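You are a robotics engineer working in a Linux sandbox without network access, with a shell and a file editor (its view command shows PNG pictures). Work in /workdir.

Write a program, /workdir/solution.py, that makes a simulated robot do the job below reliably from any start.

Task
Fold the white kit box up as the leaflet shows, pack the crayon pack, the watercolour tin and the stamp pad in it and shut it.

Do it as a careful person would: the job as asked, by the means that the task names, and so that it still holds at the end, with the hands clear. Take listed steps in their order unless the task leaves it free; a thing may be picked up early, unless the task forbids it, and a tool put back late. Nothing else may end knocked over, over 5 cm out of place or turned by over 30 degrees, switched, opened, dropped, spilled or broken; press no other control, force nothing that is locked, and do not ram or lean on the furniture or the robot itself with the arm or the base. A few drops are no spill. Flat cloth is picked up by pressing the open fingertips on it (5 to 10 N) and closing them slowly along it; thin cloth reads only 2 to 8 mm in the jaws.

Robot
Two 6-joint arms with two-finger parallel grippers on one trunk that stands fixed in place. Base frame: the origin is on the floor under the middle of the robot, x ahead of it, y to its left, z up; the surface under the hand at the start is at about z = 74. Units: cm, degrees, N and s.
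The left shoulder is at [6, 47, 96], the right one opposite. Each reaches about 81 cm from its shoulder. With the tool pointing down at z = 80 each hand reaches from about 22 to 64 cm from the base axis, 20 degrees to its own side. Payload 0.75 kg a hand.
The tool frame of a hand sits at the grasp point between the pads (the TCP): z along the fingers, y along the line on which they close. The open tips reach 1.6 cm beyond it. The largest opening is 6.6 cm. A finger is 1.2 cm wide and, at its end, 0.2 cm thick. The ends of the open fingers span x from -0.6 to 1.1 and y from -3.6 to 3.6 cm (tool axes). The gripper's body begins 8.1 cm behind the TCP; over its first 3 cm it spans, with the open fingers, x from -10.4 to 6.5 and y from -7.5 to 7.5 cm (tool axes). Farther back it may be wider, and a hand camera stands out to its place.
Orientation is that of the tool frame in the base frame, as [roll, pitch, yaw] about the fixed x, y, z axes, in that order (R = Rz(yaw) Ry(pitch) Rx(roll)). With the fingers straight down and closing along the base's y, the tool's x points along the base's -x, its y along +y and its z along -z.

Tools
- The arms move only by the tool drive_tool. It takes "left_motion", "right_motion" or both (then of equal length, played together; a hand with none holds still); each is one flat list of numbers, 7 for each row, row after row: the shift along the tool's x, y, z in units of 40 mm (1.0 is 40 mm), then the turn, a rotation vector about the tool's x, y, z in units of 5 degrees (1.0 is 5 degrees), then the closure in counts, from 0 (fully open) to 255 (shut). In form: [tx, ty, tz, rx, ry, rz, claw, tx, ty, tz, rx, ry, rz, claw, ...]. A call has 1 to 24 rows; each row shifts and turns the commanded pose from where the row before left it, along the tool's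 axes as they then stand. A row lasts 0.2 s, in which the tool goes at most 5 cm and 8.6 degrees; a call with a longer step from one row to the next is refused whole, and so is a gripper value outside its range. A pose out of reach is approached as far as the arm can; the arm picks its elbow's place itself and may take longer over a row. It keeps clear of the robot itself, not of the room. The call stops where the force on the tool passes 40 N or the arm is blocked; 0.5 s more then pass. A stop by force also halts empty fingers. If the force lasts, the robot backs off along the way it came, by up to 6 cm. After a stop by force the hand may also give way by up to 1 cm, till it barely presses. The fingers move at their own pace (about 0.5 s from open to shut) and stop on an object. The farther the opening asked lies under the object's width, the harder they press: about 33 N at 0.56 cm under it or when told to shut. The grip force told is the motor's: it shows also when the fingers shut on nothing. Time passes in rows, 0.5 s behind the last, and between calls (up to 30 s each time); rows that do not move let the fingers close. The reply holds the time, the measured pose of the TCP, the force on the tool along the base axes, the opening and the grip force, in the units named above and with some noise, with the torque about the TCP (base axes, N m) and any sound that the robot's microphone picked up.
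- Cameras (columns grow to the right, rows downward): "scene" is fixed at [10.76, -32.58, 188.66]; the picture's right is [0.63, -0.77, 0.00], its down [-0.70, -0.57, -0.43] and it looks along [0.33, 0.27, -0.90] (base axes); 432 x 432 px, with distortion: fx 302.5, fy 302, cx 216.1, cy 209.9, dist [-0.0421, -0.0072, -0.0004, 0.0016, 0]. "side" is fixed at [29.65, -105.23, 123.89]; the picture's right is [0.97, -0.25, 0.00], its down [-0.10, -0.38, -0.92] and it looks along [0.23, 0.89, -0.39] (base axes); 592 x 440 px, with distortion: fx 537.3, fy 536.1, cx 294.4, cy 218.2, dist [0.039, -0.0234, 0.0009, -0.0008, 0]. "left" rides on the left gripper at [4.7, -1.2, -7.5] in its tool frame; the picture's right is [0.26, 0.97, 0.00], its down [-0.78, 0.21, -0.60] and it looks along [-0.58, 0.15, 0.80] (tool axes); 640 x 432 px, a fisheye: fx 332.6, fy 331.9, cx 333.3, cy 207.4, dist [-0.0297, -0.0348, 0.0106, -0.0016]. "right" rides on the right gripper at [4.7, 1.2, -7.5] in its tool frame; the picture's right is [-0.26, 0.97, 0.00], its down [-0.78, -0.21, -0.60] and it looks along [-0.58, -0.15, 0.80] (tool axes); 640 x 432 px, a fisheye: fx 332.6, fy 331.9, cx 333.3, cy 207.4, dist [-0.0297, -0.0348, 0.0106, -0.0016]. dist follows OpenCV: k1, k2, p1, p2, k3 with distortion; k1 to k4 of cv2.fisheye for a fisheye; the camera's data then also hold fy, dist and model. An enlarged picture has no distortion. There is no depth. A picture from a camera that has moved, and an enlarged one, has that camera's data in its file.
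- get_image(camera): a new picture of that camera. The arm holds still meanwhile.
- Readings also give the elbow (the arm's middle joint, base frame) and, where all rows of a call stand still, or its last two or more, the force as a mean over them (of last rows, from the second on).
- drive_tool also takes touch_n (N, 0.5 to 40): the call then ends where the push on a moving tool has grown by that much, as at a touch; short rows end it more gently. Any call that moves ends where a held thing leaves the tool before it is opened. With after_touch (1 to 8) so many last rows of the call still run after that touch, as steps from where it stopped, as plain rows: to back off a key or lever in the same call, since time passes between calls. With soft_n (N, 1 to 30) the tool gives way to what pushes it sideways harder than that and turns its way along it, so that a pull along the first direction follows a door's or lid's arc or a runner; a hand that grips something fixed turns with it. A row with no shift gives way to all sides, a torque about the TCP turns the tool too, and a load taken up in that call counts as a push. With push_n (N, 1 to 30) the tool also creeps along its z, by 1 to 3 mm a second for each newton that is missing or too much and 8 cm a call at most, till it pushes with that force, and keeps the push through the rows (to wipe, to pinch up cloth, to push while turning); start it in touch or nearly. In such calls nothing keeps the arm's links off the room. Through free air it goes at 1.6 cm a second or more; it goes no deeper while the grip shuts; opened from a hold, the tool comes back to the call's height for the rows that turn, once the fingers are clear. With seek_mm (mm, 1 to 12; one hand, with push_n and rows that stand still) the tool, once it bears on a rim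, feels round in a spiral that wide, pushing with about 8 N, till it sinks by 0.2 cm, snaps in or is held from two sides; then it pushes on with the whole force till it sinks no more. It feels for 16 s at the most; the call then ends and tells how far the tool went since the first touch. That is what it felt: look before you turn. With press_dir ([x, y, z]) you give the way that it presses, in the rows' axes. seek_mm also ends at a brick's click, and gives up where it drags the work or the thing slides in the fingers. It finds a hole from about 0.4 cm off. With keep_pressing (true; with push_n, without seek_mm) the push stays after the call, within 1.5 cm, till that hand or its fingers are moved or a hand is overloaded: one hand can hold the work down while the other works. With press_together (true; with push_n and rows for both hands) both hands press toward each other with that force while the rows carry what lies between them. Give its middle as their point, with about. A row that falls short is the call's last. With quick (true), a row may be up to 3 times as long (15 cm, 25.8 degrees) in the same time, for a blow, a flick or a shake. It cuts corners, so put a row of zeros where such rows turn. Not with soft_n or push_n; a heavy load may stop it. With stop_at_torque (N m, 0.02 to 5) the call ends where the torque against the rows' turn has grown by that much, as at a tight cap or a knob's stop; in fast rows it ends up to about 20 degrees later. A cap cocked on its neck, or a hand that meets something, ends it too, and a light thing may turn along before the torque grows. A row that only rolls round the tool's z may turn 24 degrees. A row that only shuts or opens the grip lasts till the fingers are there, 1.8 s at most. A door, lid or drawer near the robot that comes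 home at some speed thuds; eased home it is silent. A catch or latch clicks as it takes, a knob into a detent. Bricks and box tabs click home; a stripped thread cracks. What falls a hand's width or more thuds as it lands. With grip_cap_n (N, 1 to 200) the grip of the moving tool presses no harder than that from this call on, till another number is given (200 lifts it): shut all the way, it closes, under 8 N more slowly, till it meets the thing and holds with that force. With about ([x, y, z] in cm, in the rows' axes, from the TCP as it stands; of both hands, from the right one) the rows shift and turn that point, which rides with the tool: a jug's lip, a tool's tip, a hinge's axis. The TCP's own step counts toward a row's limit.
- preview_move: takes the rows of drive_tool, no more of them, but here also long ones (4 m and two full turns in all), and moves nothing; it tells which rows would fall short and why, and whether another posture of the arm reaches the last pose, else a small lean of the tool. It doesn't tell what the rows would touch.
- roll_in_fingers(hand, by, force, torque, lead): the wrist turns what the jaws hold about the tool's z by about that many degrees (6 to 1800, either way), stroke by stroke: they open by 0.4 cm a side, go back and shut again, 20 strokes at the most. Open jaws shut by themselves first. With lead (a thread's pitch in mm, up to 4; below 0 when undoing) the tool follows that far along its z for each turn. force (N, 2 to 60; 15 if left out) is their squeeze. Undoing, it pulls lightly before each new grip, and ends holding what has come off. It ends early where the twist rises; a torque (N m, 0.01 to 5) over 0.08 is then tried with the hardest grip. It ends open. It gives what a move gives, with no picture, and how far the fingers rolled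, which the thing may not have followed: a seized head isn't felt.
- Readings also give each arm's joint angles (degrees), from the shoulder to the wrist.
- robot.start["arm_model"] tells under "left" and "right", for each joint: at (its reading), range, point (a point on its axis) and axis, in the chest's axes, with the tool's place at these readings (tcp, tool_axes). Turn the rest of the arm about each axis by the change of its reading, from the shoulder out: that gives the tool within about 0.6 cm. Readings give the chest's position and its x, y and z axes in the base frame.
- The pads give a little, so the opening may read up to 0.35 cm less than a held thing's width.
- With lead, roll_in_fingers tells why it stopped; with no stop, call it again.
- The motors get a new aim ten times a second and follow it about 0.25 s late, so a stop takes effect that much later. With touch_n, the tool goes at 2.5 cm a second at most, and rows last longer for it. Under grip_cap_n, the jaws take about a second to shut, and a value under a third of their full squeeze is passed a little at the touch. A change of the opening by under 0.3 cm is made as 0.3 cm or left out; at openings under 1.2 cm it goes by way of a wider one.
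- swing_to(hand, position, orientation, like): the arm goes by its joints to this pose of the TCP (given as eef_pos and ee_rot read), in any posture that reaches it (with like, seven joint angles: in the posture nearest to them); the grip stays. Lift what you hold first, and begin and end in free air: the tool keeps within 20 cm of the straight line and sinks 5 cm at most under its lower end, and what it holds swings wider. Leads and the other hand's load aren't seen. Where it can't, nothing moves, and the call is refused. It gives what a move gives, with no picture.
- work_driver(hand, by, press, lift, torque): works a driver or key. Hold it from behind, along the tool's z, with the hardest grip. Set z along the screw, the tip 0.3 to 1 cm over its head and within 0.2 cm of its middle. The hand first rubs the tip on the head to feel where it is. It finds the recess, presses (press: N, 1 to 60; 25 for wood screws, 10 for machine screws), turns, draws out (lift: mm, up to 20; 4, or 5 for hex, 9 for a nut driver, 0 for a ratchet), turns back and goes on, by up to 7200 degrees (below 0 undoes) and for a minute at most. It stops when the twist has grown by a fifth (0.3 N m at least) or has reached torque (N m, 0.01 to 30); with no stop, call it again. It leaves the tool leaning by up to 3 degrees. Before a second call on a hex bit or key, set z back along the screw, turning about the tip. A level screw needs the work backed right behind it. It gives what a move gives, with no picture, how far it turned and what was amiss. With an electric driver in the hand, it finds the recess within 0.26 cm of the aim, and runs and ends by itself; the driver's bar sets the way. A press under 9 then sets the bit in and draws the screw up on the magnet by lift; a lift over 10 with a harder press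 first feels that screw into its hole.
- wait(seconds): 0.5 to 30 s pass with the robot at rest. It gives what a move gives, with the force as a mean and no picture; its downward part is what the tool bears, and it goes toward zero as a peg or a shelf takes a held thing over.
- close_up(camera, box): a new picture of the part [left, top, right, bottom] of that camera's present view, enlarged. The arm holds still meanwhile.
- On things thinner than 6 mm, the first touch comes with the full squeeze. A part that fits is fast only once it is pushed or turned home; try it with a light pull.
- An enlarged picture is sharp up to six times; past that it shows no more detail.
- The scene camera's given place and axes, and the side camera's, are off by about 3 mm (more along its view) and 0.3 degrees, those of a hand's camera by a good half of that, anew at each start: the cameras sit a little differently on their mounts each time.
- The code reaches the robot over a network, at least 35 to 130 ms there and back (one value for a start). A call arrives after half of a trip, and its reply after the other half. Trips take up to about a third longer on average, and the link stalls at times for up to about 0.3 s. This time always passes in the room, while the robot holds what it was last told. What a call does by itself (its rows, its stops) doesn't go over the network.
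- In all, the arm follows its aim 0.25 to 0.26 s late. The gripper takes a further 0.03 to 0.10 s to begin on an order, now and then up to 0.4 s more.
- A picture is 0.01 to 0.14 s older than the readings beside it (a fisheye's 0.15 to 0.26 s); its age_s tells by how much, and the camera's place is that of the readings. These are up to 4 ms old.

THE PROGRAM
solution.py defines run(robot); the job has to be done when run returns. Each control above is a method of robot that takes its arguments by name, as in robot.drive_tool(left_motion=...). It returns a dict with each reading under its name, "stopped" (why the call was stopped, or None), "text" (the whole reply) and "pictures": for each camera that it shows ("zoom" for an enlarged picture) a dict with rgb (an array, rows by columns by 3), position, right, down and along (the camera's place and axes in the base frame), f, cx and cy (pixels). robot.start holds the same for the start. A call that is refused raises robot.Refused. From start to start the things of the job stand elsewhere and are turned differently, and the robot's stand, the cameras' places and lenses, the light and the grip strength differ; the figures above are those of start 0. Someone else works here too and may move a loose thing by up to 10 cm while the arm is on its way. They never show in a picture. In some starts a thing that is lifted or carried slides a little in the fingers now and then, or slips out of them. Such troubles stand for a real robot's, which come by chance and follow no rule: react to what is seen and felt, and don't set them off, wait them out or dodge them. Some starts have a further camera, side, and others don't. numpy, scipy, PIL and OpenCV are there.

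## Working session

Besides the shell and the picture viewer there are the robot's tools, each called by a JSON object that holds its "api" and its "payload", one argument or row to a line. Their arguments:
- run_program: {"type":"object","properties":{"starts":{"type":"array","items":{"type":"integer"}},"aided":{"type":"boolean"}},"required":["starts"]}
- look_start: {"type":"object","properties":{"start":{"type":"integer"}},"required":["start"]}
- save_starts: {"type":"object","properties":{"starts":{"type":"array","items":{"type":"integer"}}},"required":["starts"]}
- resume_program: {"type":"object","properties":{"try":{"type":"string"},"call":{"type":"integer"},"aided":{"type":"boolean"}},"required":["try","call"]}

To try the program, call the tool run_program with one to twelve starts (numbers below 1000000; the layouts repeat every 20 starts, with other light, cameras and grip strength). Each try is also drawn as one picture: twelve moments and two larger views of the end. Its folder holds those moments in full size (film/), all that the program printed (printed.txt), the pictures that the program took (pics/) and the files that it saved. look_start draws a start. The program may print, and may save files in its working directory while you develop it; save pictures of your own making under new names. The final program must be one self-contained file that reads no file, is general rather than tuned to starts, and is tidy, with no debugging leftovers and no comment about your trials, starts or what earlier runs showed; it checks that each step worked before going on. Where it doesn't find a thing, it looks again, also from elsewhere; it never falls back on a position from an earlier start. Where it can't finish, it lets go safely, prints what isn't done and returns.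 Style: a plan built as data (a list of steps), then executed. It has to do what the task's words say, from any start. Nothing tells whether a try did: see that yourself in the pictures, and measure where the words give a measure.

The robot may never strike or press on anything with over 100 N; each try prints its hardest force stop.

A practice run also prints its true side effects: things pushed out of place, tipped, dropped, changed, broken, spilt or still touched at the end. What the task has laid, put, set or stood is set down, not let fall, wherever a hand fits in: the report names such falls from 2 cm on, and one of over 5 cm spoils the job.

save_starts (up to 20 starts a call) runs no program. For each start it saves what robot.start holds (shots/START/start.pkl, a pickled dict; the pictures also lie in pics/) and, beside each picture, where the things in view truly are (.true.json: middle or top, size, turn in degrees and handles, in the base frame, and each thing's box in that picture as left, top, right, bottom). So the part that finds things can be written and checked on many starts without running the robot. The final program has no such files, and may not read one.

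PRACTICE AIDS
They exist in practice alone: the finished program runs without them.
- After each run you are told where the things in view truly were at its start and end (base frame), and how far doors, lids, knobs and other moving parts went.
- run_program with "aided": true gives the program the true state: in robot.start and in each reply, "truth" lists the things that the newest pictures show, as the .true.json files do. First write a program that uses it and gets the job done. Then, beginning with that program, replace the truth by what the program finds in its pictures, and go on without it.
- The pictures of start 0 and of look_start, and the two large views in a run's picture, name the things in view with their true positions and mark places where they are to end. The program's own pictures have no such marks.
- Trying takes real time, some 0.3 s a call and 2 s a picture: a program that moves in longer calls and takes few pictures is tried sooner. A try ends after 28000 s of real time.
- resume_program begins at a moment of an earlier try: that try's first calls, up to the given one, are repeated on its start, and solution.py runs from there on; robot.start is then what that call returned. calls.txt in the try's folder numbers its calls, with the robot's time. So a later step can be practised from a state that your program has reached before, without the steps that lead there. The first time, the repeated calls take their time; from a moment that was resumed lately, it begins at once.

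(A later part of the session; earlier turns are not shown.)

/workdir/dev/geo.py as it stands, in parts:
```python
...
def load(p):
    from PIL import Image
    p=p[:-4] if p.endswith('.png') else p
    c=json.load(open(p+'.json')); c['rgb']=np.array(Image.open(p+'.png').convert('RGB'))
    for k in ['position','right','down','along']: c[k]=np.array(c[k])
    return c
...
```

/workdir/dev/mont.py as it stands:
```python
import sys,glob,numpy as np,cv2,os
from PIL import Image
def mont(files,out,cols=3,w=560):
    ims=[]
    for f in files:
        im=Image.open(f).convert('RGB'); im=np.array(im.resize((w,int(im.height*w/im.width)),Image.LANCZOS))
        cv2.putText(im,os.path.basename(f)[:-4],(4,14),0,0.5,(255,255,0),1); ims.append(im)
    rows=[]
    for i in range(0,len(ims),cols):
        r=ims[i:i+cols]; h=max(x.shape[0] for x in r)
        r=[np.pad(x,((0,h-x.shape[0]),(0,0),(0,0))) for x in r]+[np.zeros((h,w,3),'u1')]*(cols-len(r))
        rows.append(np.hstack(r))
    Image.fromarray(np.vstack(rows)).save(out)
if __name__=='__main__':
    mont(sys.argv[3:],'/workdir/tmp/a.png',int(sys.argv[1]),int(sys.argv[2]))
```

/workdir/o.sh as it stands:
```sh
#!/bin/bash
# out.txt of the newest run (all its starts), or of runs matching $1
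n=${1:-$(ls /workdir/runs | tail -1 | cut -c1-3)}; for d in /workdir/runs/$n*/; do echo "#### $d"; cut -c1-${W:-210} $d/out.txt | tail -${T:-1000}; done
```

```bash
cd /workdir; W=260 ./o.sh 083; cat runs/083_start4/printed.txt; ls runs/083_start4 | tr '\n' ' '
```

```text
#### /workdir/runs/083_start4/
[702] 876s watercolour tin: [45.7 32.1 75.4] -105 in box [ 4.9 37.4  1.2] tilt 0 fresh True off [0. 0. 0.] 0
[707] 883s watercolour tin: [45.7 32.1 75.4] -105 in box [ 4.9 37.4  1.2] tilt 0 fresh True off [0. 0. 0.] 0
[714] 892s pack: [38.3 -4.9 74.1] th -4 up [0. 0.] front=90 top=78 inner=101 back=39 lid=22 flap=64 near=89 NFE=90 NBE=91 NW=100 far=90 FFE=90 FBE=91 FW=102
[723] 900s watercolour tin: [41.6 -6.  75.1] -94 in box [ 3.4 -0.9  1. ] tilt 0 fresh True off [0. 0. 0.] 0
[725] 900s crayon pack: [36.7 34.2 75.4] -100 in box [-4.3 38.9  1.2] tilt 0 fresh True off [0. 0. 0.] 0
[729] 905s crayon pack: [36.7 34.2 75.4] -100 in box [-4.3 38.9  1.2] tilt 0 fresh True off [0. 0. 0.] 0
[737] 915s pack: [38.3 -5.  74.1] th -4 up [0. 0.] 
[746] 923s crayon pack: [34.5 -5.2 75.1] -94 in box [-3.8 -0.5  1. ] tilt 0 fresh True off [0. 0. 0.] 0
[748] 923s stamp pad: [54.6 29.9 75.5] -99 in box [13.8 35.9  1.3] tilt 0 fresh True off [0. 0. 0.] 0
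[752] 928s stamp pad: [54.6 29.9 75.5] -99 in box [13.8 35.9  1.3] tilt 0 fresh True off [0. 0. 0.] 0
[760] 938s pack: [38.3 -5.  74.1] th -4 up [-0. -0.] 
[769] 945s stamp pad: [38.  -5.6 76.9] -94 in box [-0.3 -0.7  2.8] tilt 2 fresh True off [0. 0. 0.] 0
== mark packed call 769 t 945
[773] 950s approach: [38.3 -5.  74.1] th -4 up [-0.  0.] 
[783] 963s approach: [38.3 -5.  74.2] th -4 up [-0.  0.]  | L [-0.   7.8  5.7] e[-0.   0.1 -0. ] F[ 1 -2 20] w0.0
[789] 969s shut_lid: [38.3 -5.  74.1] th -4 up [-0. -0.] back=90 lid=56 | L [-0.   7.8  5.7] e[-0.   0.1 -0. ] F[ 1 -2 20] w0.0 | R [ 0.3 -6.4  6.5] e[ 0.3 -0.1  0.1] F[ 0 -3 -5] w6.59
[795] 973s shut_lid: [38.3 -4.8 74.1] th -4 up [-0.  0.] lid=54 | R [ 0.3 -6.4  6.7] e[0.3 0.1 0.3] F[ 1 -1 -4] w6.59
[802] 977s shut_lid: [38.5 -4.6 74.1] th -5 up [0. 0.] back=87 lid=60 flap=101 | L [ 0.   4.4 12.6] e[ 0.3  0.2 -0.2] F[-7 10  3] w2.81 | R [ 0.3 -6.6  6.8] e[0.4 0.1 0.4] F[ 1 -3 -3] w6.59
[807] 980s shut_lid: [38.6 -4.5 74.1] th -5 up [-0.  0.] lid=72 flap=98 | L [-0.1  5.6  9.5] e[ 0.2  0.2 -0.1] F[2 1 3] w2.81 | R [ 0.3 -6.7  6.8] e[0.4 0.1 0.4] F[ 1 -2 -4] w6.59
[812] 982s shut_lid: [38.6 -4.5 74.1] th -5 up [0. 0.] lid=79 flap=95 | L [-0.1  6.   8. ] e[ 0.2  0.2 -0.2] F[1 0 2] w2.81 | R [ 0.3 -6.6  6.9] e[0.5 0.1 0.5] F[ 1 -1 -4] w6.59
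[817] 984s shut_lid: [38.6 -4.5 74.1] th -5 up [ 0. -0.] lid=83 | L [0.  6.2 7. ] e[0.3 0.1 0.1] F[1 0 6] w2.78 | R [ 0.3 -6.6  6.8] e[0.5 0.1 0.5] F[ 1 -2 -3] w6.59
[822] 987s shut_lid: [38.6 -4.4 74.1] th -5 up [-0.  0.]  | L [-0.2  6.8  7. ] e[ 0.1 -0.1  0.1] F[-8  6  1] w3.94 | R [ 0.3 -6.7  7. ] e[0.4 0.2 0.6] F[ 1  0 -3] w6.59
[827] 990s shut_lid: [38.6 -4.3 74.1] th -5 up [-0.  0.] lid=89 flap=90 | L [-0.3  7.   5.2] e[-0.  -0.1 -0.2] F[ 1 -1  4] w3.94 | R [ 0.3 -6.7  7. ] e[0.4 0.3 0.6] F[ 2  0 -3] w6.59
[832] 992s shut_lid: [38.6 -4.6 74.1] th -5 up [0. 0.] back=90 lid=92 flap=88 NBE=93 | L [-0.1  7.   3.9] e[ 0.2  0.1 -0.1] F[-1  2  6] w3.4 | R [ 0.3 -6.4  7.1] e[0.5 0.3 0.7] F[ 2  0 -3] w6.59
[837] 994s shut_lid: [38.6 -4.6 74.1] th -5 up [0. 0.]  | L [-0.1  7.   3.9] e[ 0.2  0.1 -0.1] F[-1  2  7] w3.4 | R [ 0.3 -6.4  6.7] e[ 0.5 -0.2  0.3] F[-4 -7  5] w6.59
[843] 998s shut_lid: [38.6 -4.6 74.1] th -5 up [0. 0.]  | L [-0.1  7.1  3.7] e[ 0.2  0.2 -0.2] F[-4  2 15] w3.48 | R [ 0.3 -6.3  6.7] e[ 0.5 -0.1  0.3] F[-3 -8  6] w6.59
[847] 1000s shut_lid: [38.6 -4.6 74.1] th -5 up [0. 0.]  | L [-0.2  7.1  3.7] e[ 0.2  0.2 -0.2] F[-1  2 14] w3.51
[851] 1002s shut_lid: [38.7 -4.8 74.1] th -5 up [0. 0.] back=88 lid=94 flap=86 NBE=90
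[858] 1024s extra: [38.7 -4.8 74.1] th -5 up [0. 0.] 
[861] 1055s extra: [38.7 -4.8 74.1] th -5 up [0. 0.] 
END [38.7 -4.8 74.1] th -5 up [0. 0.] front=90 top=78 inner=101 back=88 lid=94 flap=86 near=89 NFE=90 NBE=90 NW=100 far=90 FFE=90 FBE=90 FW=102 real 263
calls.txt film film.png log.pkl marks.pkl out.txt pics printed.txt solution.py v0701_scene.png v0702_side.png v0705_scene.png v0706_side.png v0707_left.png v0712_scene.png v0713_side.png v0714_left.png v0721_scene.png v0722_side.png v0723_left.png v0724_scene.png v0725_side.png v0727_scene.png v0728_side.png v0729_left.png v0735_scene.png v0736_side.png v0737_left.png v0744_scene.png v0745_side.png v0746_left.png v0747_scene.png v0748_side.png v0750_scene.png v0751_side.png v0752_left.png v0758_scene.png v0759_side.png v0760_left.png v0767_scene.png v0768_side.png v0769_left.png v0771_scene.png v0772_side.png v0773_left.png v0780_scene.png v0781_side.png v0782_left.png v0783_right.png v0786_scene.png v0787_side.png v0788_left.png v0789_right.png v0792_scene.png v0793_side.png v0794_left.png v0795_right.png v0799_scene.png v0800_side.png v0801_left.png v0802_right.png v0804_scene.png v0805_side.png v0806_left.png v0807_right.png v0809_scene.png v0810_side.png v0811_left.png v0812_right.png v0814_scene.png v0815_side.png v0816_left.png v0817_right.png v0819_scene.png v0820_side.png v0821_left.png v0822_right.png v0824_scene.png v0825_side.png v0826_left.png v0827_right.png v0829_scene.png v0830_side.png v0831_left.png v0832_right.png v0834_scene.png v0835_side.png v0836_left.png v0837_right.png v0840_scene.png v0841_side.png v0842_left.png v0843_right.png v0845_scene.png v0846_side.png v0847_left.png v0850_scene.png v0851_side.png v0857_scene.png v0858_side.png v0860_scene.png v0861_side.png 
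```

View /workdir/runs/083_start4/film.png

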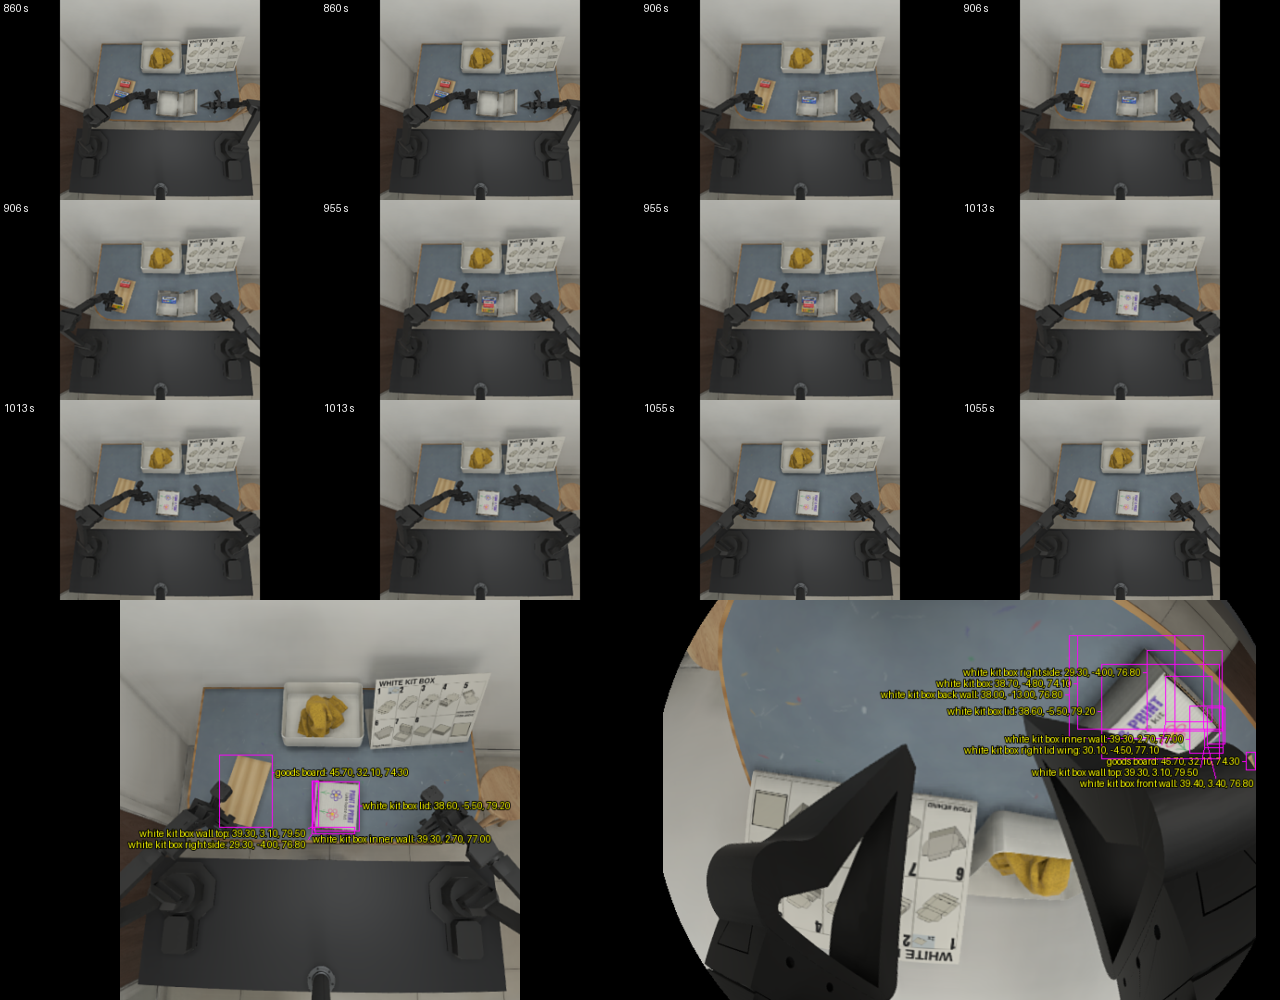

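```bash
cd /workdir
grep -c click runs/083_start4/calls.txt; tail -70 runs/083_start4/calls.txt | cut -c1-150 | grep -v -e close_up -e get_image | tail -22; python3 - <<'E'
import pickle
L=pickle.load(open('/workdir/runs/083_start4/log.pkl','rb'))
for e in L[-12:]:
    r=e.get('readings',{}); print(e['n'], r.get('heard'))
E
python3 dev/mont.py 3 620 runs/083_start4/v0767_scene.png runs/083_start4/v0769_left.png runs/083_start4/v0806_left.png runs/083_start4/v0811_left.png runs/083_start4/v0860_scene.png runs/083_start4/v0861_side.png
```

```text
0
796 974.5 s drive_tool
797 975.4 s drive_tool
798 976.8 s drive_tool
803 979.8 s drive_tool
808 981.7 s drive_tool
813 983.5 s drive_tool
818 987.4 s drive_tool
823 989.8 s drive_tool
828 992.0 s drive_tool
833 993.6 s drive_tool
838 995.3 s drive_tool
839 997.9 s wait
844 999.9 s drive_tool
848 1001.3 s drive_tool
849 1002.5 s drive_tool
852 1013.5 s wait
853 1017.3 s drive_tool
854 1018.2 s swing_to
855 1022.7 s drive_tool
856 1023.5 s swing_to
859 1054.6 s wait
807 None
812 None
817 None
822 None
827 None
832 None
837 None
843 None
847 None
851 None
858 None
861 None
```

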